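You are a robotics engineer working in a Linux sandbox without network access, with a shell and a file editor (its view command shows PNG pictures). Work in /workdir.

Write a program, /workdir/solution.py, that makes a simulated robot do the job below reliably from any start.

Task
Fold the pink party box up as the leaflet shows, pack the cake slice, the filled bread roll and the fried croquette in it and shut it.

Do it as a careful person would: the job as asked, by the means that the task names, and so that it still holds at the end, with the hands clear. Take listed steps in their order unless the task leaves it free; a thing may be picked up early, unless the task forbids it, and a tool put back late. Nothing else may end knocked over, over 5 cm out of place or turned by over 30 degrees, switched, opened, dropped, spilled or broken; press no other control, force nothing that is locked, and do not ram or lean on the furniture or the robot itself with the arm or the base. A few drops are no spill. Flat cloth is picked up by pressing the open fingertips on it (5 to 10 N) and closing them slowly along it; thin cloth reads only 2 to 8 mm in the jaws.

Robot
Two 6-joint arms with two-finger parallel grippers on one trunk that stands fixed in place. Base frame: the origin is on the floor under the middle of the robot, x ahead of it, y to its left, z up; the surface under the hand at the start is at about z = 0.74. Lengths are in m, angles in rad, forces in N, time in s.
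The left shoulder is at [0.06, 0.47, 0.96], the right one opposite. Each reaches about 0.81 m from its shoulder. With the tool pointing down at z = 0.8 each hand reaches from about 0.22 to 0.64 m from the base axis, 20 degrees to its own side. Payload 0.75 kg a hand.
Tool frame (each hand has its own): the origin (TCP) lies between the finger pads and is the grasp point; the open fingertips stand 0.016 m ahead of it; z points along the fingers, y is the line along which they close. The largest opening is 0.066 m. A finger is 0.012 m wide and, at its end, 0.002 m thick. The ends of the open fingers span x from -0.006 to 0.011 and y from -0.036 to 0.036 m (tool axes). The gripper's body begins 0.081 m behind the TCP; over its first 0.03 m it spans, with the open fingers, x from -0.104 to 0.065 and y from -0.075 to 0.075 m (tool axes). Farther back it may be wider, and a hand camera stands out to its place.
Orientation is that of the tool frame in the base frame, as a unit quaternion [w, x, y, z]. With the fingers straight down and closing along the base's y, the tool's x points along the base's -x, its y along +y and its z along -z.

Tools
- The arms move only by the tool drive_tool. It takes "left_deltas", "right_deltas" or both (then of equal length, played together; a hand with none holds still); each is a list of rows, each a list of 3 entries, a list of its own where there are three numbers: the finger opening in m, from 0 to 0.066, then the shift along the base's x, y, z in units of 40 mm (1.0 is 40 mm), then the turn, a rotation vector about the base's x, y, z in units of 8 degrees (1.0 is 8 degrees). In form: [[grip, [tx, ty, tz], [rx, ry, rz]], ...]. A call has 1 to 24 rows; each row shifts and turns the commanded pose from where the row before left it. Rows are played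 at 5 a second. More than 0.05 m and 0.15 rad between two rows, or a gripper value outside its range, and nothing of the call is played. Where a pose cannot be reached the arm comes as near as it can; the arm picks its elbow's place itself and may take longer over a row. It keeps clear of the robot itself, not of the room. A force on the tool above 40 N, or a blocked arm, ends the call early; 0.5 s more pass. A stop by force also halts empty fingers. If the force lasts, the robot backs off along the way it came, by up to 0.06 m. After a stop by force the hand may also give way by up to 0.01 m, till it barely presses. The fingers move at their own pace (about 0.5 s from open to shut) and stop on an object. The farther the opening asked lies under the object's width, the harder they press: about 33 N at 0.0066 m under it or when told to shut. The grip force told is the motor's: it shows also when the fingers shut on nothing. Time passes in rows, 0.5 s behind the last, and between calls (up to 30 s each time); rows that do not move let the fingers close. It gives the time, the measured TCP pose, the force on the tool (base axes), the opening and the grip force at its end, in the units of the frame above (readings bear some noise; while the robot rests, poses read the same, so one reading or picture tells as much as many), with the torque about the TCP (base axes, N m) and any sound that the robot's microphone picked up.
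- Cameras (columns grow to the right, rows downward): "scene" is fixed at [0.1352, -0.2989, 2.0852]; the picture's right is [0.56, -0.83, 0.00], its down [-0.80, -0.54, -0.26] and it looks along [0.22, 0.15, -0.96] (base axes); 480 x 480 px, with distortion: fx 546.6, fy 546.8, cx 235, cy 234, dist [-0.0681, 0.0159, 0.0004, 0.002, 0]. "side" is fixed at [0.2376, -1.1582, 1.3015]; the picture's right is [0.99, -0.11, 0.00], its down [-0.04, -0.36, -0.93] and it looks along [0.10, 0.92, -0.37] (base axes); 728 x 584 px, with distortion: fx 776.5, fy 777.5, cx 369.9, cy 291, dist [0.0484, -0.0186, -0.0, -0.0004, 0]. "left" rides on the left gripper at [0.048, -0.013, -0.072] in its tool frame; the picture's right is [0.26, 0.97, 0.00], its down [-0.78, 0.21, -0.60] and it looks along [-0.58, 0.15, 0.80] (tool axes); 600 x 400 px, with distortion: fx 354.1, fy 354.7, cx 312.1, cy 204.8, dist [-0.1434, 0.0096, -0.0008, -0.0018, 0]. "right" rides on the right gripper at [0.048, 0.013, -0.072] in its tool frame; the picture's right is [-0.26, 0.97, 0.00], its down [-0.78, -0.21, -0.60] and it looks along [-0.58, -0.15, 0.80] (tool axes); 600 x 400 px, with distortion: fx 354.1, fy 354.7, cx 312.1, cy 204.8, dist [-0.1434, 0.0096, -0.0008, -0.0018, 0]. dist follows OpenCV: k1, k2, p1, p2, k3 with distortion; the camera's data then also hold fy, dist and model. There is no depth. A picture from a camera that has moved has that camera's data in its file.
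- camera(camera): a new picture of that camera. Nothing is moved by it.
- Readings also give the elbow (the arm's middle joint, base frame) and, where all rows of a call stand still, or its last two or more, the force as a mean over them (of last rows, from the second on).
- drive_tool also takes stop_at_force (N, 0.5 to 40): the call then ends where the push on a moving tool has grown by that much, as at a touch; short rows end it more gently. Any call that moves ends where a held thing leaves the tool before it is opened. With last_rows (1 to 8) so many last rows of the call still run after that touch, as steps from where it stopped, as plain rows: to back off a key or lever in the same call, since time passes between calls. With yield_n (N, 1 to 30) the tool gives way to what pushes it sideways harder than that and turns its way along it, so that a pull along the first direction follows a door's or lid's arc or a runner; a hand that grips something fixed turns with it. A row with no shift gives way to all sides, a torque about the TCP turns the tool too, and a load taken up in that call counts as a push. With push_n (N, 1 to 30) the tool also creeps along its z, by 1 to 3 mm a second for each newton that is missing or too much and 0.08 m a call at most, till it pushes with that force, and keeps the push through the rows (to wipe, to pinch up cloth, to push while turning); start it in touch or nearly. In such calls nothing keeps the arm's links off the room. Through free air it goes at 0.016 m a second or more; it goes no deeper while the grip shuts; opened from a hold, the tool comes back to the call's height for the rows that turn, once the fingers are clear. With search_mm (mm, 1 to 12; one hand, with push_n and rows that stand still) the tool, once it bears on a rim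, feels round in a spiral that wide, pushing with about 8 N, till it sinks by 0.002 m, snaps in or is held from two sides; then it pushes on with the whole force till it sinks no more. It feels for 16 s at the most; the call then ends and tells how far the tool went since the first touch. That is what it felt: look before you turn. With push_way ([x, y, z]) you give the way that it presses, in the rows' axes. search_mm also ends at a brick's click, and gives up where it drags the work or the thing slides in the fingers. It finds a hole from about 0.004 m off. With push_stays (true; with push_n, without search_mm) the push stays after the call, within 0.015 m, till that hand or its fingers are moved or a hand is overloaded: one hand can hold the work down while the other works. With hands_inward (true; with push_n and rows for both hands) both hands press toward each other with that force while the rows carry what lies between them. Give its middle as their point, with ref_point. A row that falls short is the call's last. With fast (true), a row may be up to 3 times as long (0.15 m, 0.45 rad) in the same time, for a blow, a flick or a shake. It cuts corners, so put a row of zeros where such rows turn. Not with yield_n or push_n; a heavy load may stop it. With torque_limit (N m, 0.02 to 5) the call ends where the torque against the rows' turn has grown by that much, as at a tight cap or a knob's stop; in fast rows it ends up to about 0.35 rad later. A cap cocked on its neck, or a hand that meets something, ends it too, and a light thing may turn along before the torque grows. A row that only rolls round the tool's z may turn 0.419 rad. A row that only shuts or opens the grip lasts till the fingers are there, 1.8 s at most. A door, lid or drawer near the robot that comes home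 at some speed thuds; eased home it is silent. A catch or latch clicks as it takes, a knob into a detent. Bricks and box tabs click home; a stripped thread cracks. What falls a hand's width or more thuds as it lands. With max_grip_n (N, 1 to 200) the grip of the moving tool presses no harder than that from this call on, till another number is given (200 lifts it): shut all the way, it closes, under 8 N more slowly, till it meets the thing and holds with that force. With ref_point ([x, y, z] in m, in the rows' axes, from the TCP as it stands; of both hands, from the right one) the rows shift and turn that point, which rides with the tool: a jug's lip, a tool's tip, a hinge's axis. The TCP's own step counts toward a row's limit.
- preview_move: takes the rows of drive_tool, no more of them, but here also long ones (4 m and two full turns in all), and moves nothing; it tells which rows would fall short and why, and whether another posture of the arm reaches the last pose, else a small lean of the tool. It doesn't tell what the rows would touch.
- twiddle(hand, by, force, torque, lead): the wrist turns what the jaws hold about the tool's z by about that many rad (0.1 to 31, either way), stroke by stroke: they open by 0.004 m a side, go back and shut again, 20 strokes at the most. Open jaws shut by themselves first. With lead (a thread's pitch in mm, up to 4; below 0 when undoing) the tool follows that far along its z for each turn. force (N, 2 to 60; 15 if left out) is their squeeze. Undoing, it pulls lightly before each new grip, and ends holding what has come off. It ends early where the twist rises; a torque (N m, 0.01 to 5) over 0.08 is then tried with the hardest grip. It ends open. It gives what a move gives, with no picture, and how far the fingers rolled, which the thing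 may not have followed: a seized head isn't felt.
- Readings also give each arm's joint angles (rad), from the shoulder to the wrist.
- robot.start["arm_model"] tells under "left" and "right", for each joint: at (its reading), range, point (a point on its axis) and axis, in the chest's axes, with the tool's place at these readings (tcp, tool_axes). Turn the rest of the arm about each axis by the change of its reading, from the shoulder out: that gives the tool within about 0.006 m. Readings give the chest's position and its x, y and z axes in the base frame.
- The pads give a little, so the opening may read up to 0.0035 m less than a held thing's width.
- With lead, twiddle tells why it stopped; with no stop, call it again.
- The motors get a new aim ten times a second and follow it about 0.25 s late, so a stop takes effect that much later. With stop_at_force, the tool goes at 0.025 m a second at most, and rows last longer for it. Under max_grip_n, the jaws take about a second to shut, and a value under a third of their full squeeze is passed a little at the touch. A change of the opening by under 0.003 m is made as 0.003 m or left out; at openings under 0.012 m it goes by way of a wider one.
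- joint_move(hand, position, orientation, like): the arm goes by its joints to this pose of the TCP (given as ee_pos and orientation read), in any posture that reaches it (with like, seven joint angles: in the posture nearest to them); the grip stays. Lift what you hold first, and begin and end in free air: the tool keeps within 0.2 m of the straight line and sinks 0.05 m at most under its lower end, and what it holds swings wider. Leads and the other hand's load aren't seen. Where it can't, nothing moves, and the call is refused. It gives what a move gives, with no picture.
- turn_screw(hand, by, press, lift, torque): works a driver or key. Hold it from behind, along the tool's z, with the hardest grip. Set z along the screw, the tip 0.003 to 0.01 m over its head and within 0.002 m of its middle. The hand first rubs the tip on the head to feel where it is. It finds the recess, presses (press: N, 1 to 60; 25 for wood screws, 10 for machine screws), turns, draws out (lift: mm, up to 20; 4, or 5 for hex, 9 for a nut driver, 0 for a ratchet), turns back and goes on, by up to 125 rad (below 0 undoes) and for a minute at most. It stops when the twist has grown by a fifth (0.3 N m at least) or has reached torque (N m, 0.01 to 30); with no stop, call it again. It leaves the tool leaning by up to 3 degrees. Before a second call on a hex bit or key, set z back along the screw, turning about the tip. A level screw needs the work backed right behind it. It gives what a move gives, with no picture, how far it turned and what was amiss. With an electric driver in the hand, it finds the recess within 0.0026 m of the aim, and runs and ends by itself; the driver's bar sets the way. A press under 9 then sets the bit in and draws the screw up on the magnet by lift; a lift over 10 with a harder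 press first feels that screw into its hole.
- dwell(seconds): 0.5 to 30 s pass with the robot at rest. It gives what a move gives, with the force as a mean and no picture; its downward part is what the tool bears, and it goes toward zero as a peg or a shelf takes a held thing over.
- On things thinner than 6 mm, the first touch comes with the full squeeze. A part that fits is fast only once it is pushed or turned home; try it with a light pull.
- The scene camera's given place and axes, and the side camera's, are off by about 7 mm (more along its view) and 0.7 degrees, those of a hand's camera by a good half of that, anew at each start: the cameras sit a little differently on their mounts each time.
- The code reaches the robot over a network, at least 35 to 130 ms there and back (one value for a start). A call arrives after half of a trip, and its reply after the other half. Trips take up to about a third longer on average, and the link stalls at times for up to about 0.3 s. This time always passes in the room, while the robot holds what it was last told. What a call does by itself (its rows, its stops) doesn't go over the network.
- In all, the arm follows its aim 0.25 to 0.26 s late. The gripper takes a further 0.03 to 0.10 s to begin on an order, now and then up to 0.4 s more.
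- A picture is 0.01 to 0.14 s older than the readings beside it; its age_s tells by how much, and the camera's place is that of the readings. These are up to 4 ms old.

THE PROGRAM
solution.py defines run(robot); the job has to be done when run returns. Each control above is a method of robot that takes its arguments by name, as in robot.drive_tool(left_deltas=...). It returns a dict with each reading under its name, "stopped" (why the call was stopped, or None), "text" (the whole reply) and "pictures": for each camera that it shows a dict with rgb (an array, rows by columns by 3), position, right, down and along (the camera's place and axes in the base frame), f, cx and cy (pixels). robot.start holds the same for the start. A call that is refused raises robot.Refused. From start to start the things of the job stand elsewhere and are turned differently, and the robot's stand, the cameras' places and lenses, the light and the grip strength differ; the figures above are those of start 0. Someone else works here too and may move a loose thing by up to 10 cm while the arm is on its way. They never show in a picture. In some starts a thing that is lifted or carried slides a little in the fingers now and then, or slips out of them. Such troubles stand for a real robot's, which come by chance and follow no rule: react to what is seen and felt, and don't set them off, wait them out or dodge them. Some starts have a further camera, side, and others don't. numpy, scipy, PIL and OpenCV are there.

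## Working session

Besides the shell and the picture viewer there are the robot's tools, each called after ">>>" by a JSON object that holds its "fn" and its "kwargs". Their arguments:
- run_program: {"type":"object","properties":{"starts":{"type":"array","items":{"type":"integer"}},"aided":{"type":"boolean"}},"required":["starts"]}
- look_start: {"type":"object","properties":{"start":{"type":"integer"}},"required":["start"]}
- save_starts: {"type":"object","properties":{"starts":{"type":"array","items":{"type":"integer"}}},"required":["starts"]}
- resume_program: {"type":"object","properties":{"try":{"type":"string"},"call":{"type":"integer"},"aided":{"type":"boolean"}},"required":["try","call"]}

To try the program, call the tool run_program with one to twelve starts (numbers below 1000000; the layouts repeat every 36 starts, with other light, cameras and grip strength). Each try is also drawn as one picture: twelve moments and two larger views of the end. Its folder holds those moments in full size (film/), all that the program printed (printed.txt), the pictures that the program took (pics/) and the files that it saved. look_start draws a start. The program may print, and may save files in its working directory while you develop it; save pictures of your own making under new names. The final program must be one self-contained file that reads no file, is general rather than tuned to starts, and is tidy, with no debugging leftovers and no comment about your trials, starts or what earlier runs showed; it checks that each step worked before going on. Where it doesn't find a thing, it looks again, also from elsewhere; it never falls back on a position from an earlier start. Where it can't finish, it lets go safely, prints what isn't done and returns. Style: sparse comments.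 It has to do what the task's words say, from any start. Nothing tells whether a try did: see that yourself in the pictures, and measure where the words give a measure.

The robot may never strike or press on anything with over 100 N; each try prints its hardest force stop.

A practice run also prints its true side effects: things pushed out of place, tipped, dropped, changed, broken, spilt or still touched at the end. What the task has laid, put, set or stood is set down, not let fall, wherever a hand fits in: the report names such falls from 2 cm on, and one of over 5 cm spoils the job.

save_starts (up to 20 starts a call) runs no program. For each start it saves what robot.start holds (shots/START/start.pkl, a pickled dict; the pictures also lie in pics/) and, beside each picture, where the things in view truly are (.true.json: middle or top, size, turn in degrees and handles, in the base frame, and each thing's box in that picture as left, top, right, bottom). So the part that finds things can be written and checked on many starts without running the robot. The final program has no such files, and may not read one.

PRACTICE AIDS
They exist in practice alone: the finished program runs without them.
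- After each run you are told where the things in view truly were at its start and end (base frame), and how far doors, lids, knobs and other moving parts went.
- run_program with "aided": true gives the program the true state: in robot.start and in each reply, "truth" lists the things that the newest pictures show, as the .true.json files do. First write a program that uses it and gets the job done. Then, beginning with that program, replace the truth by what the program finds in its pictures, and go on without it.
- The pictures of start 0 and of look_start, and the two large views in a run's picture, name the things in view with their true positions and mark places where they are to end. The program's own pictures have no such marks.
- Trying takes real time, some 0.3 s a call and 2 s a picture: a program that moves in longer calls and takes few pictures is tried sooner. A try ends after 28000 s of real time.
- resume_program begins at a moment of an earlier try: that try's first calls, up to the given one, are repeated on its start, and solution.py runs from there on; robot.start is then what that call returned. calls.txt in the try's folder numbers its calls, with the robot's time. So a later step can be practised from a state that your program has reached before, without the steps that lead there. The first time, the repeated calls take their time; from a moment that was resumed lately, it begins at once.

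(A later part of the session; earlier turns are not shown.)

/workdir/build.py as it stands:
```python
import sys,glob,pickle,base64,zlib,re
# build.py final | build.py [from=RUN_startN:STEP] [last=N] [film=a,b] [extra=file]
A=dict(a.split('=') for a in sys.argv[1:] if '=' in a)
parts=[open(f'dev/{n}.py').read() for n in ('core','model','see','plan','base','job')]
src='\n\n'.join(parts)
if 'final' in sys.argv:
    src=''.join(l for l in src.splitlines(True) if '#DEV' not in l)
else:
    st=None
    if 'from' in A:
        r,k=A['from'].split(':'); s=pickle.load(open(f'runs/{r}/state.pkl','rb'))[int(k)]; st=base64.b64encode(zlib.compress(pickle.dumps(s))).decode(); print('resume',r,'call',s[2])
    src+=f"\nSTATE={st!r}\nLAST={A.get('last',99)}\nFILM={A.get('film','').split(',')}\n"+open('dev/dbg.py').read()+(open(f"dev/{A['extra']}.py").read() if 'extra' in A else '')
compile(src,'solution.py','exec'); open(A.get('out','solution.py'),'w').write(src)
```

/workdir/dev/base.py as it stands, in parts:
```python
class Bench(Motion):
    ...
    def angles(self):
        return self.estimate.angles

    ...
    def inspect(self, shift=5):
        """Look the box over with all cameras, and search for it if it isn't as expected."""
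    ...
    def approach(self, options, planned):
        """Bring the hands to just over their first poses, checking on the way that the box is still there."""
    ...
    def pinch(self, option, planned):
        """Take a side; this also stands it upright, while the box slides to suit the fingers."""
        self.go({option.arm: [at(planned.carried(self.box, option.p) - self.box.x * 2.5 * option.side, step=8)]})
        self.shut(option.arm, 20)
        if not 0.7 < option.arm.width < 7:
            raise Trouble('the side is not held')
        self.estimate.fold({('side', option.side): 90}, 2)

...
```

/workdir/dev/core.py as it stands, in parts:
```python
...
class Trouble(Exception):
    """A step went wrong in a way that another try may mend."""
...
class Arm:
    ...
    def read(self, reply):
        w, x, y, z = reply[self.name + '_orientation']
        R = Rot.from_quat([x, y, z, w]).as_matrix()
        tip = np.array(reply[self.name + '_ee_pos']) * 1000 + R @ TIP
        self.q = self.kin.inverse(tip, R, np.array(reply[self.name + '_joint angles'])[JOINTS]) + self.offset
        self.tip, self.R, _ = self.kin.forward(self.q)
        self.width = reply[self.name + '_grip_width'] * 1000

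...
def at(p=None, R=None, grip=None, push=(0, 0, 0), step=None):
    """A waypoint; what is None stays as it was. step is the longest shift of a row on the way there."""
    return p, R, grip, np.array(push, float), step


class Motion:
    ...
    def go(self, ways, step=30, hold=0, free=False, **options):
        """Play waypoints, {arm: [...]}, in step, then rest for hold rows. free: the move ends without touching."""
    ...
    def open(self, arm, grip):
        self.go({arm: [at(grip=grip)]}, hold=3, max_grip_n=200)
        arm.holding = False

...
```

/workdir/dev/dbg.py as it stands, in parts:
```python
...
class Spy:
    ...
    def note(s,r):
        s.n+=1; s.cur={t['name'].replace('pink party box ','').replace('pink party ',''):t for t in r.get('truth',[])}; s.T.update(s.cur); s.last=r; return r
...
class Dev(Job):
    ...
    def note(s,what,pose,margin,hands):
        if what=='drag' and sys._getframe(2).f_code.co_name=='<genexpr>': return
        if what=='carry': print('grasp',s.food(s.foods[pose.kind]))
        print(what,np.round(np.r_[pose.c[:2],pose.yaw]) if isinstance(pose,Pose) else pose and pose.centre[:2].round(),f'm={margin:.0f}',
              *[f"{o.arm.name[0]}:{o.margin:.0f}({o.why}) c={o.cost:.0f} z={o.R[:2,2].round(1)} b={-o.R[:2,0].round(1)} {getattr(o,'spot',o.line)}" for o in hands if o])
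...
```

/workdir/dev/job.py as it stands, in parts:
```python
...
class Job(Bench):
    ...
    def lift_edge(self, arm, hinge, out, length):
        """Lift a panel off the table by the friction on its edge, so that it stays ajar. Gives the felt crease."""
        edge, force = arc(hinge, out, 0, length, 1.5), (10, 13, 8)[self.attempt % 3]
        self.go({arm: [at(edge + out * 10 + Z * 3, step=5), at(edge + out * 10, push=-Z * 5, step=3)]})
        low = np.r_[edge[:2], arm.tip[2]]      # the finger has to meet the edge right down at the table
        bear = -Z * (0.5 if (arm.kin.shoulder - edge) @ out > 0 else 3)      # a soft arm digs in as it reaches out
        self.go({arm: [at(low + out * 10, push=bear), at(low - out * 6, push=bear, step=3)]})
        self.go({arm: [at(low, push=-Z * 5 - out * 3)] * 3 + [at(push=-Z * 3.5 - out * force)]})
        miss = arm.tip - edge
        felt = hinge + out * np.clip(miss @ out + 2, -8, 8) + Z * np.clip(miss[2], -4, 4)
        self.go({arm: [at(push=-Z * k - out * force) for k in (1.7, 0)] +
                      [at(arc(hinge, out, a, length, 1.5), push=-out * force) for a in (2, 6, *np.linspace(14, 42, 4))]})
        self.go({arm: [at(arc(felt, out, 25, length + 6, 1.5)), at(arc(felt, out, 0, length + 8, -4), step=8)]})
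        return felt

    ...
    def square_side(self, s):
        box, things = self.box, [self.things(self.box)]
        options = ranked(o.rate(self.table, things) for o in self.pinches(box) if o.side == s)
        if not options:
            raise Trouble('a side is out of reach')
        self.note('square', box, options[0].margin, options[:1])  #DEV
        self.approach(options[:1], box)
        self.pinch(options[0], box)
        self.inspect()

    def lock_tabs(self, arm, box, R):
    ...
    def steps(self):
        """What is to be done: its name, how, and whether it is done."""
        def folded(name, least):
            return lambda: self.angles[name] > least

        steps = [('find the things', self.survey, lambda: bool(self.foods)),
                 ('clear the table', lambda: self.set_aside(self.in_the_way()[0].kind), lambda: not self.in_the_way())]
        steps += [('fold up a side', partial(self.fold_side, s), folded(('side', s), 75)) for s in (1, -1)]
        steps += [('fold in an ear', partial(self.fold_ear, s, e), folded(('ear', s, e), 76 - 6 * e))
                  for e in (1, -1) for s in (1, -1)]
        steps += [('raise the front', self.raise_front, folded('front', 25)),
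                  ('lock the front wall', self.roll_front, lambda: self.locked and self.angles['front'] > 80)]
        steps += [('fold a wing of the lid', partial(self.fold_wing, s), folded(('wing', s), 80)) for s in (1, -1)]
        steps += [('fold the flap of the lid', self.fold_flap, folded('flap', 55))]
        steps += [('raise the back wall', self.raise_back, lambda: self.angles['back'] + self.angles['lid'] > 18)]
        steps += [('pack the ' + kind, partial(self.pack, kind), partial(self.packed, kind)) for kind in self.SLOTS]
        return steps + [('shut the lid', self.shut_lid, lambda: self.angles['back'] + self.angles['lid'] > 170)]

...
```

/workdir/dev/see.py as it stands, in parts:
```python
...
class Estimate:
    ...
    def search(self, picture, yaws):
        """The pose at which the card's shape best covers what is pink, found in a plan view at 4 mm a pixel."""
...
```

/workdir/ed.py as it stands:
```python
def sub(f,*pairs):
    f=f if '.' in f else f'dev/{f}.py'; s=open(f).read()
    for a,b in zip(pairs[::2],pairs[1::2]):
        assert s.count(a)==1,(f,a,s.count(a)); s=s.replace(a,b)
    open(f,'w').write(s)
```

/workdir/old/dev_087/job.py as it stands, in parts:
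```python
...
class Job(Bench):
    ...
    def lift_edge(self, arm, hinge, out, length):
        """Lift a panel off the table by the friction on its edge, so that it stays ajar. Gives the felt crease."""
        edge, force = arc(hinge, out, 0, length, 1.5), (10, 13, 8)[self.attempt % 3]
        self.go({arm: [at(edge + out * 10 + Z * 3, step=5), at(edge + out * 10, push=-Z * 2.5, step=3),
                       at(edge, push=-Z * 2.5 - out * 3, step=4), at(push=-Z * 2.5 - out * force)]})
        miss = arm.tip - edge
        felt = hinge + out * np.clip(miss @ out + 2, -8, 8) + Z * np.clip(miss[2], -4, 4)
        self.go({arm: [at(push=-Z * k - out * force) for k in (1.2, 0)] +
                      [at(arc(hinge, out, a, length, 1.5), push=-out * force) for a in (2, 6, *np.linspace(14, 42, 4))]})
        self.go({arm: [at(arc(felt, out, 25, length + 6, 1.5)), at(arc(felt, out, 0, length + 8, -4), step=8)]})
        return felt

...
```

```bash
cd /workdir && cat dev/dbg.py | head -110; sed -n 1,40p runs/096_start133/log.txt | cut -c1-260
```

```text
import pickle, base64, sys, zlib, time, traceback
np.set_printoptions(precision=1,suppress=True,linewidth=200)
NAMES={'front':'front wall','top':'wall top','inner':'inner wall','back':'back wall','lid':'lid','flap':'lid flap'}
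for s_,n_ in((-1,'left'),(1,'right')):
    NAMES.update({('side',s_):n_+' side',('wing',s_):n_+' lid wing',('ear',s_,1):n_+' back ear',('ear',s_,-1):n_+' front ear'})
SHORT={k:''.join(w[0] for w in v.split()) if v!='lid' else 'lid' for k,v in NAMES.items()}
class Spy:
    def __init__(s,robot): s.robot=robot; s.n=0; s.T={}; s.cur={}; s.Refused=robot.Refused; s.last=None; s.side=False
    def note(s,r):
        s.n+=1; s.cur={t['name'].replace('pink party box ','').replace('pink party ',''):t for t in r.get('truth',[])}; s.T.update(s.cur); s.last=r; return r
    def camera(s,**k): return s.note(s.robot.camera(**k))
    def drive_tool(s,**k):
        try: r=s.note(s.robot.drive_tool(**k))
        except s.Refused: s.n+=1; raise
        extra=[l for l in r['text'].split('\n') if l and not l.startswith(('time','left_','right_','chest','left joints','right joints'))]
        extra=[l for l in extra if not l.startswith('stops so far')]
        if extra: print(f'#{s.n} !!',*extra)
        return r
class Dev(Job):
    shown={}; saved=[]
    def truth(s):
        T=s.robot.cur; o=''
        for k,n in NAMES.items():
            if n in T and abs(s.shown.get(n,0)-T[n]['now'])>=2: s.shown[n]=T[n]['now']; o+=f" {SHORT[k]}={T[n]['now']:.0f}"
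        if 'box' in T:
            b=T['box']; t=f" box={b['centre'][0]*1000:.0f},{b['centre'][1]*1000:.0f},{b['yaw']:.0f}"+(f" t{b['tilt']}" if b['tilt'] else '')+(f" z{b['centre'][2]*1000-741:.0f}" if b['centre'][2]>0.7435 else '')
            if t!=s.shown.get('box'): o+=t; s.shown['box']=t
        return o
    def go(s,ways,**k):
        f=sys._getframe(1); name=f.f_code.co_name
        goal={a:next((w[0] for w in way[::-1] if w[0] is not None),a.aim()[0]) for a,way in ways.items()}
        super().go(ways,**k)
        if name!='travel':
            print(f"  #{s.robot.n} {name}",*[f"{a.name[0]}:e={np.round(a.tip-goal[a]).astype(int)} F={np.round(s.robot.last[a.name+'_wrist_force']).astype(int)} g={a.width:.0f}" for a in ways],'|'+s.truth())
            if name in FILM and s.robot.side: s.robot.camera(camera='side')
    moves=[]
    def drive(s,rows,**k):
        super().drive(rows,**k); f=sys._getframe(1); L=f.f_locals
        if L['part'][-1]==len(L['rows'][L['a']])-1:
            for a in rows: s.moves.append(dict(n=s.robot.n,arm=a.name,by=sys._getframe(3).f_code.co_name,free=L['free'],hold=L['hold'],aim=a.aim_q.copy(),q=a.q.copy(),slack=a.slack.copy(),F=a.friction.copy(),push=a.push.copy(),bias=a.bias.copy(),last=np.array([r[1] for r in rows[a][-3:]])*40,J=a.kin.forward(a.q)[2]))
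    def picture(s,arm=None):
        p=super().picture(arm); p.n=s.robot.n; return p
    def explain(s,pictures,shift):
        before=copy.deepcopy((s.estimate,s.outcomes)); r=super().explain(pictures,shift); T=s.robot.T; b=s.box
        s.saved.append(dict(before=before,shift=shift,pics=[(p.n,p.name,getattr(p,'q',None)) for p in pictures],T=copy.deepcopy(T),white=s.white,by=sys._getframe(1).f_code.co_name))
        o=f"#{s.robot.n} {sys._getframe(1).f_code.co_name} "+' '.join(f'{a}/{d}' for _,a,d,_ in s.fits)+f" at {b.c[0]:.0f},{b.c[1]:.0f},{b.yaw:.0f}"
        if 'box' in T: o+=f" err {np.r_[b.c[:2]-np.array(T['box']['centre'][:2])*1000,wrap(b.yaw-T['box']['yaw'])]}"
        for k,v in s.angles.items():
            t=T.get(NAMES[k],{}).get('now')
            if k not in LEAVES and (any(k in x for x in before[1]) or t is not None and abs(t-v)>8): o+=f" {SHORT[k]}~{v:.0f}"+(f"({t:.0f})" if t is not None else '')
        print(o,'|'+s.truth()); return r
    def inspect(s,*a):
        Estimate.scores.clear(); super().inspect(*a); T=s.robot.T
        if Estimate.scores: print('  leaves',*[f"{SHORT[k]}={v[0]}({T.get(NAMES[k],{}).get('now',999):.0f})"+(f'?{v[1]}/{v[2]}' if v[1]<0.7 or v[1]-v[2]<0.2 else '') for k,v in Estimate.scores.items()])
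    def calibrate(s):
        super().calibrate(); E=s.estimate
        print('cal',*[f'{n} mount {E.x[E.CAMERA[n]][:3]}+-{np.sqrt(E.P.diagonal()[E.CAMERA[n]][:3])} dq {E.x[E.OFFSET[n]]/D}' for n in E.OFFSET])
    def food(s,f):
        t=[v for n,v in s.robot.T.items() if f.kind in n]
        return f"{f.kind[:4]} {f.centre[:2].round()}"+(f" err {f.centre[:2]-np.array(t[0]['centre'][:2])*1000} {(np.arctan2(f.axis[1],f.axis[0])/D-t[0]['yaw']+90)%180-90:.0f} t{t[0]['tilt']}" if t else '')
    def find_foods(s):
        super().find_foods(); print('table',s.table.near,s.table.right,'foods',*map(s.food,s.foods.values()))
    def carry(s,kind,*a):
        super().carry(kind,*a); print('carried',s.food(s.foods[kind]),'in box axes',((s.foods[kind].centre-s.box.c)@s.box.R)[:2])
    def spot(s,kind,near):
        old=s.foods[kind]; super().spot(kind,near)
        if sys._getframe(1).f_code.co_name=='carry' and s.right.tip[2]<TABLE+55: print('close',s.food(s.foods[kind]),'shift',(s.foods[kind].centre-old.centre)[:2],'z',s.right.R[:2,2].round(1))
    def note(s,what,pose,margin,hands):
        if what=='drag' and sys._getframe(2).f_code.co_name=='<genexpr>': return
        if what=='carry': print('grasp',s.food(s.foods[pose.kind]))
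        print(what,np.round(np.r_[pose.c[:2],pose.yaw]) if isinstance(pose,Pose) else pose and pose.centre[:2].round(),f'm={margin:.0f}',
              *[f"{o.arm.name[0]}:{o.margin:.0f}({o.why}) c={o.cost:.0f} z={o.R[:2,2].round(1)} b={-o.R[:2,0].round(1)} {getattr(o,'spot',o.line)}" for o in hands if o])
def run(robot):
    spy=Spy(robot); first=0; real=sys.stdout; sys.stdout=open('log.txt','w')
    if STATE:
        d,first,spy.n,spy.T,spy.side=pickle.loads(zlib.decompress(base64.b64decode(STATE))); job=Dev.__new__(Dev); thaw(job,d); job.robot=spy
    else:
        job=Dev(spy,robot.start); spy.side='side' in robot.start['pictures']
    steps=job.steps(); states={}
    try:
        for i in range(first,min(len(steps),LAST)):
            states[i]=(freeze(job),i,spy.n,copy.deepcopy(spy.T),spy.side); print(f'=== step {i} {steps[i][0]} from call {spy.n} cpu {time.process_time():.0f}')
            if not job.see_through(*steps[i][1:]): print('NOT DONE',steps[i][0]); break
        else:
            states[i+1]=(freeze(job),i+1,spy.n,copy.deepcopy(spy.T),spy.side); print('DONE at call',spy.n)
    except SystemExit: pass
    except Exception: traceback.print_exc(file=sys.stdout); print('CRASH')
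    pickle.dump(states,open('state.pkl','wb')); pickle.dump(job.moves,open('moves.pkl','wb')); sys.stdout.close(); sys.stdout=real; step=''; L=open('log.txt').read().split('\n'); out=[]
    for l in L:
        if l.startswith('==='): step=l.split()[2]
        elif l.startswith(('trying','while','NOT','DONE')): out.append(step+' '+l[:70])
        elif l=='CRASH': out+=L[L.index(l)-4:L.index(l)]
    print('\n'.join(out[:4]+out[4:][-4:]),'cpu',round(time.process_time()))
    for r in job.saved: r['before']=(r['before'][0].x,r['before'][0].P,r['before'][1])
    pickle.dump((job.saved,{k:robot.start[k] for k in robot.start if k not in('pictures',)}),open('looks.pkl','wb'))
def freeze(j):
    def d(o): return {k:v for k,v in o.__dict__.items() if k not in('kin','debug')}
    return copy.deepcopy(dict(job={k:v for k,v in j.__dict__.items() if k in('clicks','white','outcomes','locked')},arms=[(d(a),d(a.kin)) for a in j.arms],est=d(j.estimate),table=j.table and d(j.table),foods={k:d(f) for k,f in j.foods.items()}))
def thaw(j,s):
    def mk(c,d): o=c.__new__(c); o.__dict__.update(d); return o
    j.__dict__.update(s['job']); j.arms=j.left,j.right=[mk(Arm,dict({'holding':False},**a,kin=mk(Kinematics,k))) for a,k in s['arms']]
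    j.estimate=mk(Estimate,s['est']); j.table=s['table'] and mk(Table,s['table']); j.attempt=0; j.locked=getattr(j,'locked',False)
    if hasattr(j.table,'leaflet'): f=j.table.leaflet[j.table.leaflet[:,0].argmin()]; j.table.faces=np.array([f[:2]]*3); j.table.bounds=np.full(3,24-f[2])
    j.seen={k:(mk(Food,f),j.box) for k,f in s['foods'].items()}
=== step 0 find the things from call 0 cpu 0
#7 inspect 554/1 at 437,361,8 err [4.2 7.  0.3] | box=433,354,8
#10 calibrate 112/1 at 439,361,8 err [5.6 6.8 0.3] |
#13 calibrate 107/0 at 439,359,8 err [6.2 5.4 0.3] |
#16 calibrate 42/0 at 439,359,8 err [6.  5.3 0.4] |
#18 calibrate 149/0 at 439,359,8 err [5.7 5.2 0.4] |
#22 calibrate 89/1 at 438,359,8 err [5.4 4.8 0.5] |
#25 calibrate 127/0 at 438,359,8 err [5.4 4.9 0.5] |
cal left mount [ 1.1 -0.6 -4.5]+-[0.8 1.  1. ] dq [-0.   0.   0.1 -0.7 -1.7 -4.3] right mount [-0.1 -0.9 -1.4]+-[3.1 3.4 5.1] dq [-0.9 -0.3 -0.2  3.7 -0.  -2.1]
#28 survey 191/1 at 438,359,8 err [5.4 4.9 0.5] |
table 294.0 -404.0 foods cake [484. -16.] err [7.1 4.1] -2 t0 brea [ 490. -129.] err [6.5 3.3] -87 t0 croq [ 613. -103.] err [5.6 4.3] -2 t0
=== step 1 clear the table from call 31 cpu 3
trying again: the bread roll is not where it should be
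  #35 let_go r:e=[2 2 2] F=[ 4  3 -2] g=66 |
#40 inspect 534/2 at 439,359,8 err [5.5 5.2 0.4] |
table 294.0 -404.0 foods cake [485. -16.] err [7.9 4. ] -1 t0 brea [397. -97.] err [5.3 5. ] 87 t0 croq [ 612. -103.] err [5.  4.4] -1 t0
grasp croq [ 605. -101.] err [-2.  6.] -0 t0
carry [ 500. -280.] m=13 r:13(j7) c=9 z=[0.2 0.6] b=[-0.3 -0.7] 0
  #47 carry r:e=[4 1 4] F=[-9 -4  3] g=66 |
close croq [605. -99.] err [-1.8  7.5] 0 t0 shift [0.1 1.5] z [0.2 0.6]
  #49 carry r:e=[2 1 2] F=[-9 -6  3] g=46 |
  #50 carry r:e=[2 1 2] F=[-8 -4  3] g=46 |
  #51 shut r:e=[3 1 1] F=[-4 -3  4] g=23 |
  #52 carry r:e=[ 2  0 -2] F=[-10  -1   2] g=23 |
  #53 carry r:e=[4 0 1] F=[-1  0  2] g=23 |
  #54 carry r:e=[-2 -1  1] F=[-11  -2   6] g=23 |
  #55 open r:e=[-2 -1 -1] F=[-10  -2   2] g=31 |
  #56 carry r:e=[-2 -2 -4] F=[14  1 -3] g=66 |
carried croq [ 500. -284.] err [1.6 0.9] 0 t0 in box axes [ -33.6 -645.3]
grasp brea [397. -97.] err [5.2 5. ] 87 t0
carry [ 400. -280.] m=30 r:30(j7) c=0 z=[0. 0.] b=[ 1. -0.] 0
  #61 carry r:e=[-2  0  0] F=[-6 -7  1] g=66 |
close brea [398. -96.] err [5.8 5.7] 87 t0 shift [0.6 0.7] z [-0. -0.]
  #63 carry r:e=[-1  0  0] F=[0 2 2] g=66 |
  #64 carry r:e=[-1 -1  0] F=[-2 -1  2] g=66 |
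  #65 shut r:e=[ 0 -2 -2] F=[1 1 4] g=43 |
  #66 carry r:e=[ 0 -1 -3] F=[ 5  3 -4] g=43 |
  #67 carry r:e=[-1 -2 -1] F=[ 0 -1  3] g=43 |
  #68 carry r:e=[1 1 1] F=[-2 -2  3] g=43 |
  #69 open r:e=[1 1 1] F=[-4 -3  1] g=58 |
```

```bash
cd /workdir && cat > /tmp/s.py <<'E'
import glob,re,collections
R=collections.defaultdict(list)
for d in sorted(glob.glob('runs/*_start*')):
    if int(d[5:8])<60: continue
    try: L=open(d+'/log.txt').read().split('\n')
    except OSError: continue
    step=-1; last={}
    for l in L:
        if l.startswith('==='): step=int(l.split()[2])
        if step in(2,3) and ' inspect ' in l:
            m=re.search(r'[rl]s~(\d+)(?:\((\d+)\))?',l)
            if m: last[step]=(int(m[1]),m[2],d[5:])
    for k,v in last.items(): R[k].append(v)
for k,v in R.items(): v.sort(key=lambda t:t[0]); print(k,len(v),v[:8],v[-2:])
E
python3 /tmp/s.py; grep -n "=== step 3" -A 30 runs/107_start133/log.txt | cut -c1-220 | head -60
```

```text
92:=== step 3 fold up a side from call 135 cpu 23
93-goal [418.  60.   2.] m=9
94-drag [418.  60.   2.] m=18 l:18(j7) c=1 z=[ 0.1 -0.2] b=[ 0.3 -0.9] 0
95-#137 confirm 63/4 at 397,204,19 err [2.1 2.4 1.2] |
96-  #138 approach l:e=[1 0 1] F=[2 0 3] g=48 |
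97-  #139 pinch l:e=[ 0 -1  0] F=[1 0 3] g=48 |
98-  #140 shut l:e=[-1 -2 -1] F=[1 0 2] g=2 | rs=91 box=391,201,18
99-  #141 pull l:e=[0 1 1] F=[-10   9   2] g=2 | box=410,58,1
100-  #142 open l:e=[1 1 1] F=[-9  8  2] g=24 |
101-  #143 let_go l:e=[1 0 0] F=[11 -9 -1] g=24 |
102-#147 inspect 505/54 at 415,63,1 err [ 4.6  4.7 -0.2] |
103-plan [415.  63.   1.] m=6 r:6(things) c=3 z=[0.1 0.6] b=[ 0.3 -0.8] 0 l:10(things) c=7 z=[ 0.2 -0.5] b=[0.1 0.8] 0
104-#151 confirm 47/0 at 416,62,1 err [ 6.1  4.2 -0.2] |
105-  #152 approach r:e=[-1  2  0] F=[0 1 3] g=66 l:e=[1 1 1] F=[-4  3  4] g=0 |
106-  #153 press l:e=[ 1 -1  3] F=[-6  5 10] g=0 | box=410,57,1
107-  #154 press l:e=[0 0 0] F=[-5  4 24] g=0 |
108-#155 confirm 13/0 at 415,62,1 err [ 5.   5.2 -0.3] |
109-#156 confirm 163/0 at 415,62,1 err [ 4.7  5.  -0.4] |
110-  #157 lift_edge r:e=[-2 -4 -8] F=[ 0 -1  2] g=66 |
111-  #158 lift_edge r:e=[-7  3 -1] F=[-6 -6  4] g=66 | box=410,57,0
112-  #159 lift_edge r:e=[ 1 -3 -6] F=[-10  -2  -4] g=66 | box=410,57,1
113-  #160 lift_edge r:e=[23 -9  3] F=[-2  1 -7] g=66 | ls=68 box=411,57,1
114-  #161 lift_edge r:e=[2 0 2] F=[2 2 3] g=66 | ls=31
115->>> r [-1, 0] floor -7.8 |   0.5 -1.6 |  -0.8 -6.4 | lifted 68 left 31
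116-#163 !! stopped in row 5 (right hand): the force on the tool passed its limit at 40 N (the readings are from after the stop); the commanded pose is now the measured one
117-trying again: stopped in row 5 (right hand): the force on the tool passed its limit at 40 N (the readings are from after the stop); the commanded pose is now the measured one
118-  #164 open r:e=[2 1 2] F=[1 0 3] g=38 | ls=144 lbe=-24 lfe=-24 box=414,59,0
119-  #165 let_go l:e=[ 5 -1  6] F=[ 6 -5 -4] g=0 r:e=[-6 -2  2] F=[ 2  4 -3] g=38 | ls=79 lbe=-18 lfe=-18 box=439,53,5
120-  #166 let_go l:e=[ 4 -1  6] F=[ 6 -4 -3] g=0 r:e=[-5 -3  0] F=[ 5  7 -3] g=38 |
121-#171 inspect 492/86 514/47 569/29 265/250 265/245 at 443,58,5 err [ 4.   5.4 -0.5] |
122-  leaves ls=80(79) lfe=-16(-18) lbe=-20(-18)
```

```bash
cd /workdir && cat > /tmp/s.py <<'E'
import glob,re,collections
R=collections.defaultdict(list)
for d in sorted(glob.glob('runs/*_start*')):
    if int(d[5:8])<60: continue
    try: L=open(d+'/log.txt').read().split('\n')
    except OSError: continue
    step=-1; last={}
    for l in L:
        if l.startswith('==='): step=int(l.split()[2])
        if l.startswith('  leaves'):
            m=re.search({2:r'\brs',3:r'\bls',4:r'\brbe',5:r'\blbe',6:r'\brfe',7:r'\blfe',10:r'\brlw',11:r'\bllw',12:r'\blf'}.get(step,'xx')+r'=(-?\d+)\((-?\d+)\)',l)
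            if m: last[step]=(int(m[1]),int(m[2]),d[5:])
    for k,v in last.items(): R[k].append(v)
for k,v in sorted(R.items()): v.sort(key=lambda t:t[0]); print(k,len(v),v[:6],v[-2:])
E
python3 /tmp/s.py
```

```text
2 80 [(16, 85, '073_start6'), (16, 87, '077_start21'), (16, 94, '077_start23'), (84, 85, '071_start34'), (86, 87, '065_start20'), (86, 85, '065_start7')] [(96, 93, '080_start18'), (96, 94, '094_start132')]
3 79 [(73, 0, '072_start34'), (80, 79, '107_start133'), (90, 94, '072_start13'), (92, 94, '065_start0'), (92, 94, '065_start13'), (92, 94, '071_start13')] [(94, 94, '094_start134'), (94, 94, '107_start134')]
4 78 [(80, 79, '065_start20'), (80, 78, '065_start7'), (82, 83, '065_start13'), (86, 84, '065_start0'), (86, 86, '071_start34'), (86, 87, '073_start6')] [(98, 95, '107_start136'), (98, 96, '107_start141')]
5 78 [(87, 86, '065_start0'), (88, 87, '065_start20'), (90, 88, '065_start13'), (90, 92, '094_start129'), (90, 89, '107_start133'), (92, 90, '065_start7')] [(98, 95, '077_start21'), (98, 94, '092_start114')]
6 78 [(76, 75, '065_start0'), (76, 78, '065_start7'), (78, 79, '065_start20'), (80, 79, '065_start13'), (82, 87, '073_start9'), (82, 84, '077_start26')] [(88, 86, '107_start140'), (90, 88, '071_start13')]
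7 78 [(82, 88, '065_start13'), (82, 87, '092_start120'), (84, 86, '075_start12'), (84, 85, '092_start114'), (84, 87, '092_start123'), (84, 84, '094_start131')] [(90, 89, '107_start137'), (92, 91, '071_start34')]
10 71 [(-58, 101, '072_start7'), (-58, 101, '092_start120'), (-56, 101, '071_start34'), (-3, 101, '073_start34'), (54, 101, '107_start137'), (99, 101, '073_start29')] [(102, 101, '107_start136'), (102, 101, '107_start139')]
11 71 [(75, 101, '092_start120'), (76, 101, '073_start6'), (76, 101, '075_start12'), (76, 101, '092_start122'), (85, 101, '075_start9'), (87, 101, '094_start128')] [(104, 101, '080_start31'), (104, 101, '107_start134')]
12 71 [(50, 67, '071_start0'), (50, 68, '094_start124'), (52, 70, '072_start13'), (52, 68, '094_start135'), (52, 71, '107_start137'), (54, 74, '080_start32')] [(74, 69, '072_start7'), (75, 71, '092_start119')]
```

```bash
cd /workdir && cat > /tmp/p.py <<'E'
import sys; sys.path.insert(0,'/workdir')
from ed import sub
s=open('dev/job.py').read()
a=s.index("        self.go({arm: [at(edge + out * 10 + Z * 3, step=5), at(edge + out * 10, push=-Z * 5, step=3)]})")
b=s.index("        miss = arm.tip - edge")
new='''        before = edge + out * 10
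        if self.attempt % 2 and (edge + out * 45)[0] > self.table.near + 15:      # feel for the table first
            self.go({arm: [at(before + Z * 3, step=5), at(before, push=-Z * 5, step=3)]})
            low = np.r_[edge[:2], arm.tip[2]]
            self.go({arm: [at(low + out * 10, push=-Z), at(low - out * 6, push=-Z, step=3)]})
            self.go({arm: [at(low, push=-Z * 5 - out * 3)] * 3 + [at(push=-Z * 3.5 - out * force)]})
        else:
            self.go({arm: [at(before + Z * 3, step=5), at(before, push=-Z * 2.5, step=3),
                           at(edge, push=-Z * 2.5 - out * 3, step=4), at(push=-Z * 2.5 - out * force)]})
'''
open('dev/job.py','w').write(s[:a]+new+s[b:])
sub('job','for k in (1.7, 0)]','for k in (1.2, 0)]',
 "return lambda: self.angles[name] > least\n","return lambda: self.angles[name] > least - self.attempt\n",
 "folded(('side', s), 75)","folded(('side', s), 83)",
 """        if not options:
            raise Trouble('a side is out of reach')
        self.note('square', box, options[0].margin, options[:1])  #DEV
        self.approach(options[:1], box)
        self.pinch(options[0], box)
        self.inspect()
""","""        if options:
            self.note('square', box, options[0].margin, options[:1])  #DEV
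            self.approach(options[:1], box)
            self.pinch(options[0], box)
            self.inspect()
""")
E
python3 /tmp/p.py && sed -n 95,118p dev/job.py && python3 build.py from=096_start133:12 last=13
```

```text
    def lift_edge(self, arm, hinge, out, length):
        """Lift a panel off the table by the friction on its edge, so that it stays ajar. Gives the felt crease."""
        edge, force = arc(hinge, out, 0, length, 1.5), (10, 13, 8)[self.attempt % 3]
        before = edge + out * 10
        if self.attempt % 2 and (edge + out * 45)[0] > self.table.near + 15:      # feel for the table first
            self.go({arm: [at(before + Z * 3, step=5), at(before, push=-Z * 5, step=3)]})
            low = np.r_[edge[:2], arm.tip[2]]
            self.go({arm: [at(low + out * 10, push=-Z), at(low - out * 6, push=-Z, step=3)]})
            self.go({arm: [at(low, push=-Z * 5 - out * 3)] * 3 + [at(push=-Z * 3.5 - out * force)]})
        else:
            self.go({arm: [at(before + Z * 3, step=5), at(before, push=-Z * 2.5, step=3),
                           at(edge, push=-Z * 2.5 - out * 3, step=4), at(push=-Z * 2.5 - out * force)]})
        miss = arm.tip - edge
        felt = hinge + out * np.clip(miss @ out + 2, -8, 8) + Z * np.clip(miss[2], -4, 4)
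        self.go({arm: [at(push=-Z * k - out * force) for k in (1.2, 0)] +
                      [at(arc(hinge, out, a, length, 1.5), push=-out * force) for a in (2, 6, *np.linspace(14, 42, 4))]})
        self.go({arm: [at(arc(felt, out, 25, length + 6, 1.5)), at(arc(felt, out, 0, length + 8, -4), step=8)]})
        return felt

    def fold_over(self, worker, name, hinge, out, length, top, hold):
        """Lift a panel, get beneath it, and hold it folded to top so that it springs back to where it should stand."""
        arm, R = worker.arm, worker.R
        hinge = hinge + pad(R, out) + Z * 6 * abs(R[2, 0])
        if self.angles[name] < 12:
resume 096_start133 call 373
```

>>> {"fn": "resume_program", "kwargs": {"try": "096_start133", "call": 373, "aided": true}}

```text
start 133: the program ran to its end; ended at 913 s after 40 calls; force stops 0; side effects: none; picture: runs/108_start133/film.png
truly, at the start (base frame, m): pink party box middle [0.433, 0.354, 0.741], turned 8.0 degrees; cake slice middle [0.477, -0.02, 0.754], turned 1.0 degrees; pink party box inside top [0.433, 0.356, 0.743], turned 8.0 degrees; filled bread roll middle [0.484, -0.132, 0.754], turned -93.0 degrees; fried croquette middle [0.607, -0.107, 0.75], turned -111.0 degrees; pink party box left front ear middle [0.337, 0.247, 0.741], turned to -0.0 degrees (shut 90.0, open 0.0); pink party box left side middle [0.324, 0.338, 0.741], turned to -0.0 degrees (shut 90.0, open 0.0); pink party box front wall middle [0.447, 0.259, 0.741], turned to -0.0 degrees (shut 90.0, open 0.0); pink party box wall top middle [0.452, 0.227, 0.741], turned to -0.0 degrees (shut 90.0, open 0.0); pink party box inner wall middle [0.456, 0.196, 0.741], turned to -0.0 degrees (shut 90.0, open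 0.0); pink party box left back ear middle [0.311, 0.43, 0.741], turned to 0.0 degrees (shut 90.0, open 0.0); pink party box back wall middle [0.42, 0.449, 0.741], turned to -0.0 degrees (shut 90.0, open 0.0); pink party box right front ear middle [0.556, 0.278, 0.741], turned to -0.0 degrees (shut 90.0, open 0.0); pink party box right side middle [0.543, 0.37, 0.741], turned to -0.0 degrees (shut 90.0, open 0.0); pink party box right back ear middle [0.529, 0.462, 0.741], turned to 0.0 degrees (shut 90.0, open 0.0); pink party box left lid wing middle [0.309, 0.528, 0.741], turned to 0.0 degrees (shut 90.0, open 0.0)
truly, at the end (base frame, m): pink party box middle [0.4, -0.123, 0.742], turned 3.0 degrees; cake slice middle [0.594, -0.284, 0.754], turned 0.0 degrees; pink party box inside top [0.4, -0.122, 0.743], turned 3.0 degrees; filled bread roll middle [0.4, -0.285, 0.754], turned -87.0 degrees; fried croquette middle [0.498, -0.285, 0.75], turned -45.0 degrees; pink party box lid flap middle [0.387, 0.133, 0.764], turned to 69.1 degrees (shut 90.0, open 0.0); pink party box left lid wing middle [0.317, 0.062, 0.762], turned to 101.3 degrees (shut 90.0, open 0.0); pink party box wall top middle [0.403, -0.187, 0.799], turned to 93.9 degrees (shut 90.0, open 0.0); pink party box front wall middle [0.403, -0.19, 0.771], turned to 89.5 degrees (shut 90.0, open 0.0); pink party box inner wall middle [0.403, -0.183, 0.77], turned to 85.4 degrees (shut 90.0, open 0.0); pink party box lid middle [0.39, 0.063, 0.742], turned to 0.0 degrees (shut 90.0, open 0.0); pink party box left side middle [0.319, -0.128, 0.771], turned to 90.1 degrees (shut 90.0, open 0.0); pink party box right lid wing middle [0.463, 0.07, 0.762], turned to 101.2 degrees (shut 90.0, open 0.0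); pink party box left back ear middle [0.345, -0.064, 0.77], turned to 93.0 degrees (shut 90.0, open 0.0); pink party box back wall middle [0.395, -0.028, 0.742], turned to -0.0 degrees (shut 90.0, open 0.0); pink party box right back ear middle [0.448, -0.059, 0.77], turned to 92.2 degrees (shut 90.0, open 0.0)
truly, parts that move: pink party box left front ear turns from 90 (shut) to 0 (open) degrees: -0 at the start, -0 to -0 on the way, -0 at the end; pink party box left side turns from 90 (shut) to 0 (open) degrees: -0 at the start, -0 to 90.1 on the way, 90.1 at the end; pink party box front wall turns from 90 (shut) to 0 (open) degrees: -0 at the start, -0 to 89.5 on the way, 89.5 at the end; pink party box wall top turns from 90 (shut) to 0 (open) degrees: -0 at the start, -0 to 93.9 on the way, 93.9 at the end; pink party box inner wall turns from 90 (shut) to 0 (open) degrees: -0 at the start, -0 to 85.4 on the way, 85.4 at the end; pink party box left back ear turns from 90 (shut) to 0 (open) degrees: 0 at the start, 0 to 93 on the way, 93 at the end; pink party box back wall turns from 90 (shut) to 0 (open) degrees: -0 at the start, -0 to -0 on the way, -0 at the end; pink party box right front ear turns from 90 (shut) to 0 (open) degrees: -0 at the start, -0 to -0 on the way, -0 at the end
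12 DONE at call 413 cpu 21
```

```bash
cd /workdir && cut -c1-200 runs/108_start133/log.txt
```

```text
=== step 12 fold the flap of the lid from call 373 cpu 0
plan [ 404. -120.    3.] m=15 l:44(j7) c=1 z=[-0.2 -0.2] b=[ 0.9 -0.3] 0 r:15(j7) c=5 z=[-0.2  0.3] b=[ 0.8 -0.5] 0
#376 confirm 115/4 at 403,-122,3 err [ 3.3  2.2 -0. ] | wt=94 iw=85 ls=90 llw=101 lbe=93 rs=91 rlw=101 rbe=92 box=400,-124,3
  #377 approach l:e=[ 1 -1  1] F=[ 0 -1  3] g=66 r:e=[ 3 -2  2] F=[1 1 2] g=0 |
  #378 press r:e=[ 1 -1  1] F=[-4 -6  9] g=0 | fw=90
  #379 press r:e=[0 0 0] F=[-7 -8 27] g=0 |
#380 confirm 41/0 at 404,-122,3 err [ 3.6  2.4 -0. ] |
  #381 lift_edge l:e=[-1 -1  0] F=[-3 11 -2] g=66 |
  #382 lift_edge l:e=[ -8 -16   5] F=[ 1  1 -4] g=66 |
  #383 lift_edge l:e=[1 0 1] F=[ 0 -1  2] g=66 |
  #385 fold_over l:e=[-2 -6  1] F=[-4  4  2] g=39 |
  #386 fold_over l:e=[ 1 -1  0] F=[ 3 -3 -3] g=66 |
  #387 let_go l:e=[1 0 1] F=[ 2 -2 -4] g=66 r:e=[ 1  0 -1] F=[ 8 10 -2] g=0 |
#391 inspect 683/83 694/57 773/4 782/3 at 404,-120,3 err [3.8 3.6 0.3] |
  leaves lf=-8(0)?0.58/0.47
plan [ 404. -120.    3.] m=11 l:41(j7) c=1 z=[-0.2 -0.3] b=[ 1.  -0.1] 0 r:17(things) c=3 z=[-0.2  0.5] b=[ 0.2 -0.8] 0
#395 confirm 84/0 at 405,-122,3 err [4.6 2.5 0.1] |
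  #396 approach l:e=[-1  0  1] F=[-2  0  2] g=66 r:e=[4 2 4] F=[1 0 3] g=0 |
  #397 press r:e=[-1  0  3] F=[-4 -4 10] g=0 |
  #398 press r:e=[0 0 0] F=[ 1 -1 26] g=0 |
#399 confirm 39/0 at 405,-122,3 err [4.8 2.5 0.2] |
  #400 lift_edge l:e=[ 0  2 -3] F=[0 0 6] g=65 |
  #401 lift_edge l:e=[4 6 0] F=[-7  8  6] g=66 |
  #402 lift_edge l:e=[ 4 -1  1] F=[-2 14 -2] g=66 |
  #403 lift_edge l:e=[ -8 -21   8] F=[-1  0 -4] g=66 | lf=21
  #404 lift_edge l:e=[ 2 -1  1] F=[ 1 -3  2] g=66 |
  #406 fold_over l:e=[-1 -5  1] F=[-5  7  3] g=39 | lf=120
  #407 fold_over l:e=[ 3  0 -1] F=[ 3 -2 -4] g=66 | lf=69
  #408 let_go l:e=[ 2 -1 -1] F=[-1  0 -4] g=66 r:e=[-2  0 -1] F=[ 8  7 -3] g=0 | box=400,-123,3
#413 inspect 768/1 682/14 671/57 681/66 at 404,-120,3 err [3.9 3.1 0.5] |
  leaves lf=69(69)?0.66/0.52
DONE at call 413
```

```bash
cd /workdir && python3 build.py final && cp solution.py old/final_109.py && cp -r dev old/dev_109 && wc -l solution.py && grep -n "DEV\|truth\|open(\|note(" solution.py; awk 'length>128' solution.py
```

```text
1681 solution.py
255:    def open(self, arm, grip):
263:                self.open(arm, min(arm.width + 22, OPEN))
1251:        self.open(arm, grip1)
1463:        self.open(arm, 30)
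1585:        self.open(arm, 30)
```

>>> {"fn": "run_program", "kwargs": {"starts": [142,143,144,145,146,147,148,149,150,151,152,153]}}

```text
start 142: the program ran to its end; ended at 1458 s after 614 calls; force stops 0; side effects: none; picture: runs/109_start142/film.png
truly, at the start (base frame, m): pink party box middle [0.304, 0.119, 0.741], turned -9.0 degrees; cake slice middle [0.326, -0.173, 0.754], turned -179.0 degrees; pink party box inside top [0.305, 0.12, 0.743], turned -9.0 degrees; filled bread roll middle [0.438, -0.114, 0.754], turned 145.0 degrees; fried croquette middle [0.291, -0.304, 0.75], turned 66.0 degrees; pink party box right side middle [0.414, 0.101, 0.741], turned to -0.0 degrees (shut 90.0, open 0.0); pink party box front wall middle [0.289, 0.024, 0.741], turned to -0.0 degrees (shut 90.0, open 0.0); pink party box right front ear middle [0.399, 0.01, 0.741], turned to -0.0 degrees (shut 90.0, open 0.0); pink party box wall top middle [0.284, -0.008, 0.741], turned to -0.0 degrees (shut 90.0, open 0.0); pink party box back wall middle [0.32, 0.213, 0.741], turned to -0.0 degrees (shut 90.0, open 0.0); pink party box right back ear middle [0.428, 0.192, 0.741], turned to 0.0 degrees (shut 90.0, open 0.0); pink party box inner wall middle [0.279, -0.039, 0.741], turned to -0.0 degrees (shut 90.0, open 0.0); pink party box left side middle [0.195, 0.136, 0.741], turned to -0.0 degrees (shut 90.0, open 0.0); pink party box left front ear middle [0.18, 0.045, 0.741], turned to -0.0 degrees (shut 90.0, open 0.0); party box leaflet middle [0.618, 0.111, 0.873], turned -94.0 degrees; pink party box left back ear middle [0.21, 0.228, 0.741], turned to 0.0 degrees (shut 90.0, open 0.0)
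truly, at the end (base frame, m): pink party box middle [0.389, 0.004, 0.741], turned -1.0 degrees; cake slice middle [0.414, -0.003, 0.757], turned 179.0 degrees; pink party box inside top [0.389, 0.005, 0.743], turned -1.0 degrees; filled bread roll middle [0.351, 0.003, 0.757], turned 139.0 degrees; fried croquette middle [0.394, 0.043, 0.753], turned 0.0 degrees; pink party box wall top middle [0.388, -0.06, 0.799], turned to 90.9 degrees (shut 90.0, open 0.0); pink party box left front ear middle [0.336, -0.059, 0.77], turned to 89.6 degrees (shut 90.0, open 0.0); pink party box front wall middle [0.388, -0.063, 0.771], turned to 89.5 degrees (shut 90.0, open 0.0); pink party box inner wall middle [0.388, -0.056, 0.771], turned to 88.4 degrees (shut 90.0, open 0.0); pink party box lid flap middle [0.388, -0.051, 0.768], turned to 84.7 degrees (shut 90.0, open 0.0); pink party box left side middle [0.307, 0.005, 0.771], turned to 90.2 degrees (shut 90.0, open 0.0); pink party box left lid wing middle [0.312, 0.01, 0.775], turned to 91.0 degrees (shut 90.0, open 0.0); pink party box right front ear middle [0.44, -0.06, 0.77], turned to 89.6 degrees (shut 90.0, open 0.0); pink party box lid middle [0.389, 0.011, 0.796], turned to 95.0 degrees (shut 90.0, open 0.0); pink party box left back ear middle [0.337, 0.068, 0.77], turned to 89.7 degrees (shut 90.0, open 0.0); pink party box back wall middle [0.39, 0.071, 0.771], turned to 88.0 degrees (shut 90.0, open 0.0)
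truly, parts that move: pink party box right side turns from 90 (shut) to 0 (open) degrees: -0 at the start, -0 to 160.9 on the way, 90.8 at the end; pink party box front wall turns from 90 (shut) to 0 (open) degrees: -0 at the start, -0 to 90.5 on the way, 89.5 at the end; pink party box right front ear turns from 90 (shut) to 0 (open) degrees: -0 at the start, -77.8 to 153.4 on the way, 89.6 at the end; pink party box wall top turns from 90 (shut) to 0 (open) degrees: -0 at the start, -0 to 97 on the way, 90.9 at the end; pink party box back wall turns from 90 (shut) to 0 (open) degrees: -0 at the start, -0.5 to 90.6 on the way, 88 at the end; pink party box right back ear turns from 90 (shut) to 0 (open) degrees: 0 at the start, -77.8 to 169.8 on the way, 89.5 at the end; pink party box inner wall turns from 90 (shut) to 0 (open) degrees: -0 at the start, -0 to 110 on the way, 88.4 at the end; pink party box left side turns from 90 (shut) to 0 (open) degrees: -0 at the start, -0 to 160.6 on the way, 90.2 at the end

start 143: the program ran to its end; ended at 1161 s after 515 calls; force stops 0; side effects: none; picture: runs/109_start143/film.png
truly, at the start (base frame, m): pink party box middle [0.44, 0.063, 0.741], turned 15.0 degrees; cake slice middle [0.307, -0.374, 0.754], turned -177.0 degrees; pink party box inside top [0.439, 0.065, 0.743], turned 15.0 degrees; filled bread roll middle [0.394, -0.287, 0.754], turned -2.0 degrees; fried croquette middle [0.474, -0.214, 0.75], turned -74.0 degrees; pink party box left side middle [0.333, 0.035, 0.741], turned to -0.0 degrees (shut 90.0, open 0.0); pink party box left back ear middle [0.309, 0.124, 0.741], turned to 0.0 degrees (shut 90.0, open 0.0); pink party box left front ear middle [0.357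, -0.055, 0.741], turned to -0.0 degrees (shut 90.0, open 0.0); pink party box back wall middle [0.415, 0.156, 0.741], turned to -0.0 degrees (shut 90.0, open 0.0); pink party box front wall middle [0.465, -0.029, 0.741], turned to -0.0 degrees (shut 90.0, open 0.0); pink party box left lid wing middle [0.296, 0.221, 0.741], turned to 0.0 degrees (shut 90.0, open 0.0); pink party box wall top middle [0.473, -0.061, 0.741], turned to -0.0 degrees (shut 90.0, open 0.0); pink party box inner wall middle [0.481, -0.092, 0.741], turned to -0.0 degrees (shut 90.0, open 0.0); pink party box lid middle [0.392, 0.243, 0.741], turned to -0.0 degrees (shut 90.0, open 0.0); pink party box right side middle [0.547, 0.092, 0.741], turned to -0.0 degrees (shut 90.0, open 0.0); pink party box right back ear middle [0.523, 0.181, 0.741], turned to 0.0 degrees (shut 90.0, open 0.0)
truly, at the end (base frame, m): pink party box middle [0.394, 0.007, 0.741], turned -1.0 degrees; cake slice middle [0.426, -0.002, 0.757], turned 179.0 degrees; pink party box inside top [0.394, 0.009, 0.743], turned -1.0 degrees; filled bread roll middle [0.353, 0.007, 0.757], turned -5.0 degrees; fried croquette middle [0.398, 0.049, 0.753], turned 0.0 degrees; pink party box wall top middle [0.393, -0.056, 0.8], turned to 89.2 degrees (shut 90.0, open 0.0); pink party box left front ear middle [0.341, -0.056, 0.77], turned to 89.6 degrees (shut 90.0, open 0.0); pink party box front wall middle [0.393, -0.06, 0.771], turned to 89.5 degrees (shut 90.0, open 0.0); pink party box inner wall middle [0.393, -0.053, 0.771], turned to 90.1 degrees (shut 90.0, open 0.0); pink party box lid flap middle [0.393, -0.048, 0.768], turned to 84.8 degrees (shut 90.0, open 0.0); pink party box right front ear middle [0.445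, -0.057, 0.77], turned to 89.6 degrees (shut 90.0, open 0.0); pink party box left side middle [0.313, 0.008, 0.771], turned to 90.6 degrees (shut 90.0, open 0.0); pink party box left lid wing middle [0.317, 0.013, 0.775], turned to 91.0 degrees (shut 90.0, open 0.0); pink party box lid middle [0.394, 0.014, 0.796], turned to 95.0 degrees (shut 90.0, open 0.0); pink party box left back ear middle [0.343, 0.071, 0.77], turned to 89.5 degrees (shut 90.0, open 0.0); pink party box back wall middle [0.395, 0.075, 0.771], turned to 88.0 degrees (shut 90.0, open 0.0)
truly, parts that move: pink party box left side turns from 90 (shut) to 0 (open) degrees: -0 at the start, -0 to 160.8 on the way, 90.6 at the end; pink party box left back ear turns from 90 (shut) to 0 (open) degrees: 0 at the start, -77.4 to 160.5 on the way, 89.5 at the end; pink party box left front ear turns from 90 (shut) to 0 (open) degrees: -0 at the start, -77.5 to 157.3 on the way, 89.6 at the end; pink party box back wall turns from 90 (shut) to 0 (open) degrees: -0 at the start, -0.9 to 90.5 on the way, 88 at the end; pink party box front wall turns from 90 (shut) to 0 (open) degrees: -0 at the start, -0 to 90.6 on the way, 89.5 at the end; pink party box left lid wing turns from 90 (shut) to 0 (open) degrees: 0 at the start, 0 to 172 on the way, 91 at the end; pink party box wall top turns from 90 (shut) to 0 (open) degrees: -0 at the start, -0 to 96.6 on the way, 89.2 at the end; pink party box inner wall turns from 90 (shut) to 0 (open) degrees: -0 at the start, -0 to 112.5 on the way, 90.1 at the end
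trying again: no way is found to move the cake slice
trying again: the right hand is held up

start 144: the program ran to its end; ended at 1165 s after 508 calls; force stops 0; side effects: none; picture: runs/109_start144/film.png
truly, at the start (base frame, m): pink party box middle [0.442, 0.023, 0.741], turned 6.0 degrees; cake slice middle [0.299, -0.232, 0.754], turned -64.0 degrees; pink party box inside top [0.442, 0.025, 0.743], turned 6.0 degrees; filled bread roll middle [0.508, -0.228, 0.754], turned -114.0 degrees; fried croquette middle [0.609, -0.286, 0.75], turned 136.0 degrees; pink party box left side middle [0.332, 0.012, 0.741], turned to -0.0 degrees (shut 90.0, open 0.0); pink party box left back ear middle [0.322, 0.104, 0.741], turned to 0.0 degrees (shut 90.0, open 0.0); pink party box left front ear middle [0.342, -0.08, 0.741], turned to -0.0 degrees (shut 90.0, open 0.0); pink party box back wall middle [0.432, 0.119, 0.741], turned to -0.0 degrees (shut 90.0, open 0.0); pink party box left lid wing middle [0.324, 0.201, 0.741], turned to 0.0 degrees (shut 90.0, open 0.0); pink party box front wall middle [0.452, -0.072, 0.741], turned to -0.0 degrees (shut 90.0, open 0.0); pink party box wall top middle [0.455, -0.104, 0.741], turned to -0.0 degrees (shut 90.0, open 0.0); pink party box lid middle [0.422, 0.209, 0.741], turned to -0.0 degrees (shut 90.0, open 0.0); pink party box inner wall middle [0.459, -0.136, 0.741], turned to -0.0 degrees (shut 90.0, open 0.0); pink party box right side middle [0.552, 0.035, 0.741], turned to -0.0 degrees (shut 90.0, open 0.0); pink party box right back ear middle [0.542, 0.127, 0.741], turned to 0.0 degrees (shut 90.0, open 0.0)
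truly, at the end (base frame, m): pink party box middle [0.385, 0.005, 0.741], turned -1.0 degrees; cake slice middle [0.416, -0.007, 0.757], turned -1.0 degrees; pink party box inside top [0.385, 0.006, 0.743], turned -1.0 degrees; filled bread roll middle [0.339, 0.005, 0.757], turned -108.0 degrees; fried croquette middle [0.388, 0.04, 0.753], turned 179.0 degrees; pink party box wall top middle [0.384, -0.059, 0.8], turned to 90.0 degrees (shut 90.0, open 0.0); pink party box left front ear middle [0.332, -0.058, 0.77], turned to 89.6 degrees (shut 90.0, open 0.0); pink party box front wall middle [0.384, -0.062, 0.771], turned to 89.5 degrees (shut 90.0, open 0.0); pink party box inner wall middle [0.384, -0.055, 0.771], turned to 89.3 degrees (shut 90.0, open 0.0); pink party box lid flap middle [0.384, -0.051, 0.768], turned to 84.7 degrees (shut 90.0, open 0.0); pink party box left side middle [0.304, 0.006, 0.771], turned to 90.2 degrees (shut 90.0, open 0.0); pink party box left lid wing middle [0.309, 0.011, 0.775], turned to 90.6 degrees (shut 90.0, open 0.0); pink party box right front ear middle [0.436, -0.06, 0.77], turned to 89.6 degrees (shut 90.0, open 0.0); pink party box lid middle [0.385, 0.012, 0.796], turned to 95.0 degrees (shut 90.0, open 0.0); pink party box left back ear middle [0.335, 0.069, 0.77], turned to 89.6 degrees (shut 90.0, open 0.0); pink party box back wall middle [0.387, 0.072, 0.771], turned to 88.0 degrees (shut 90.0, open 0.0)
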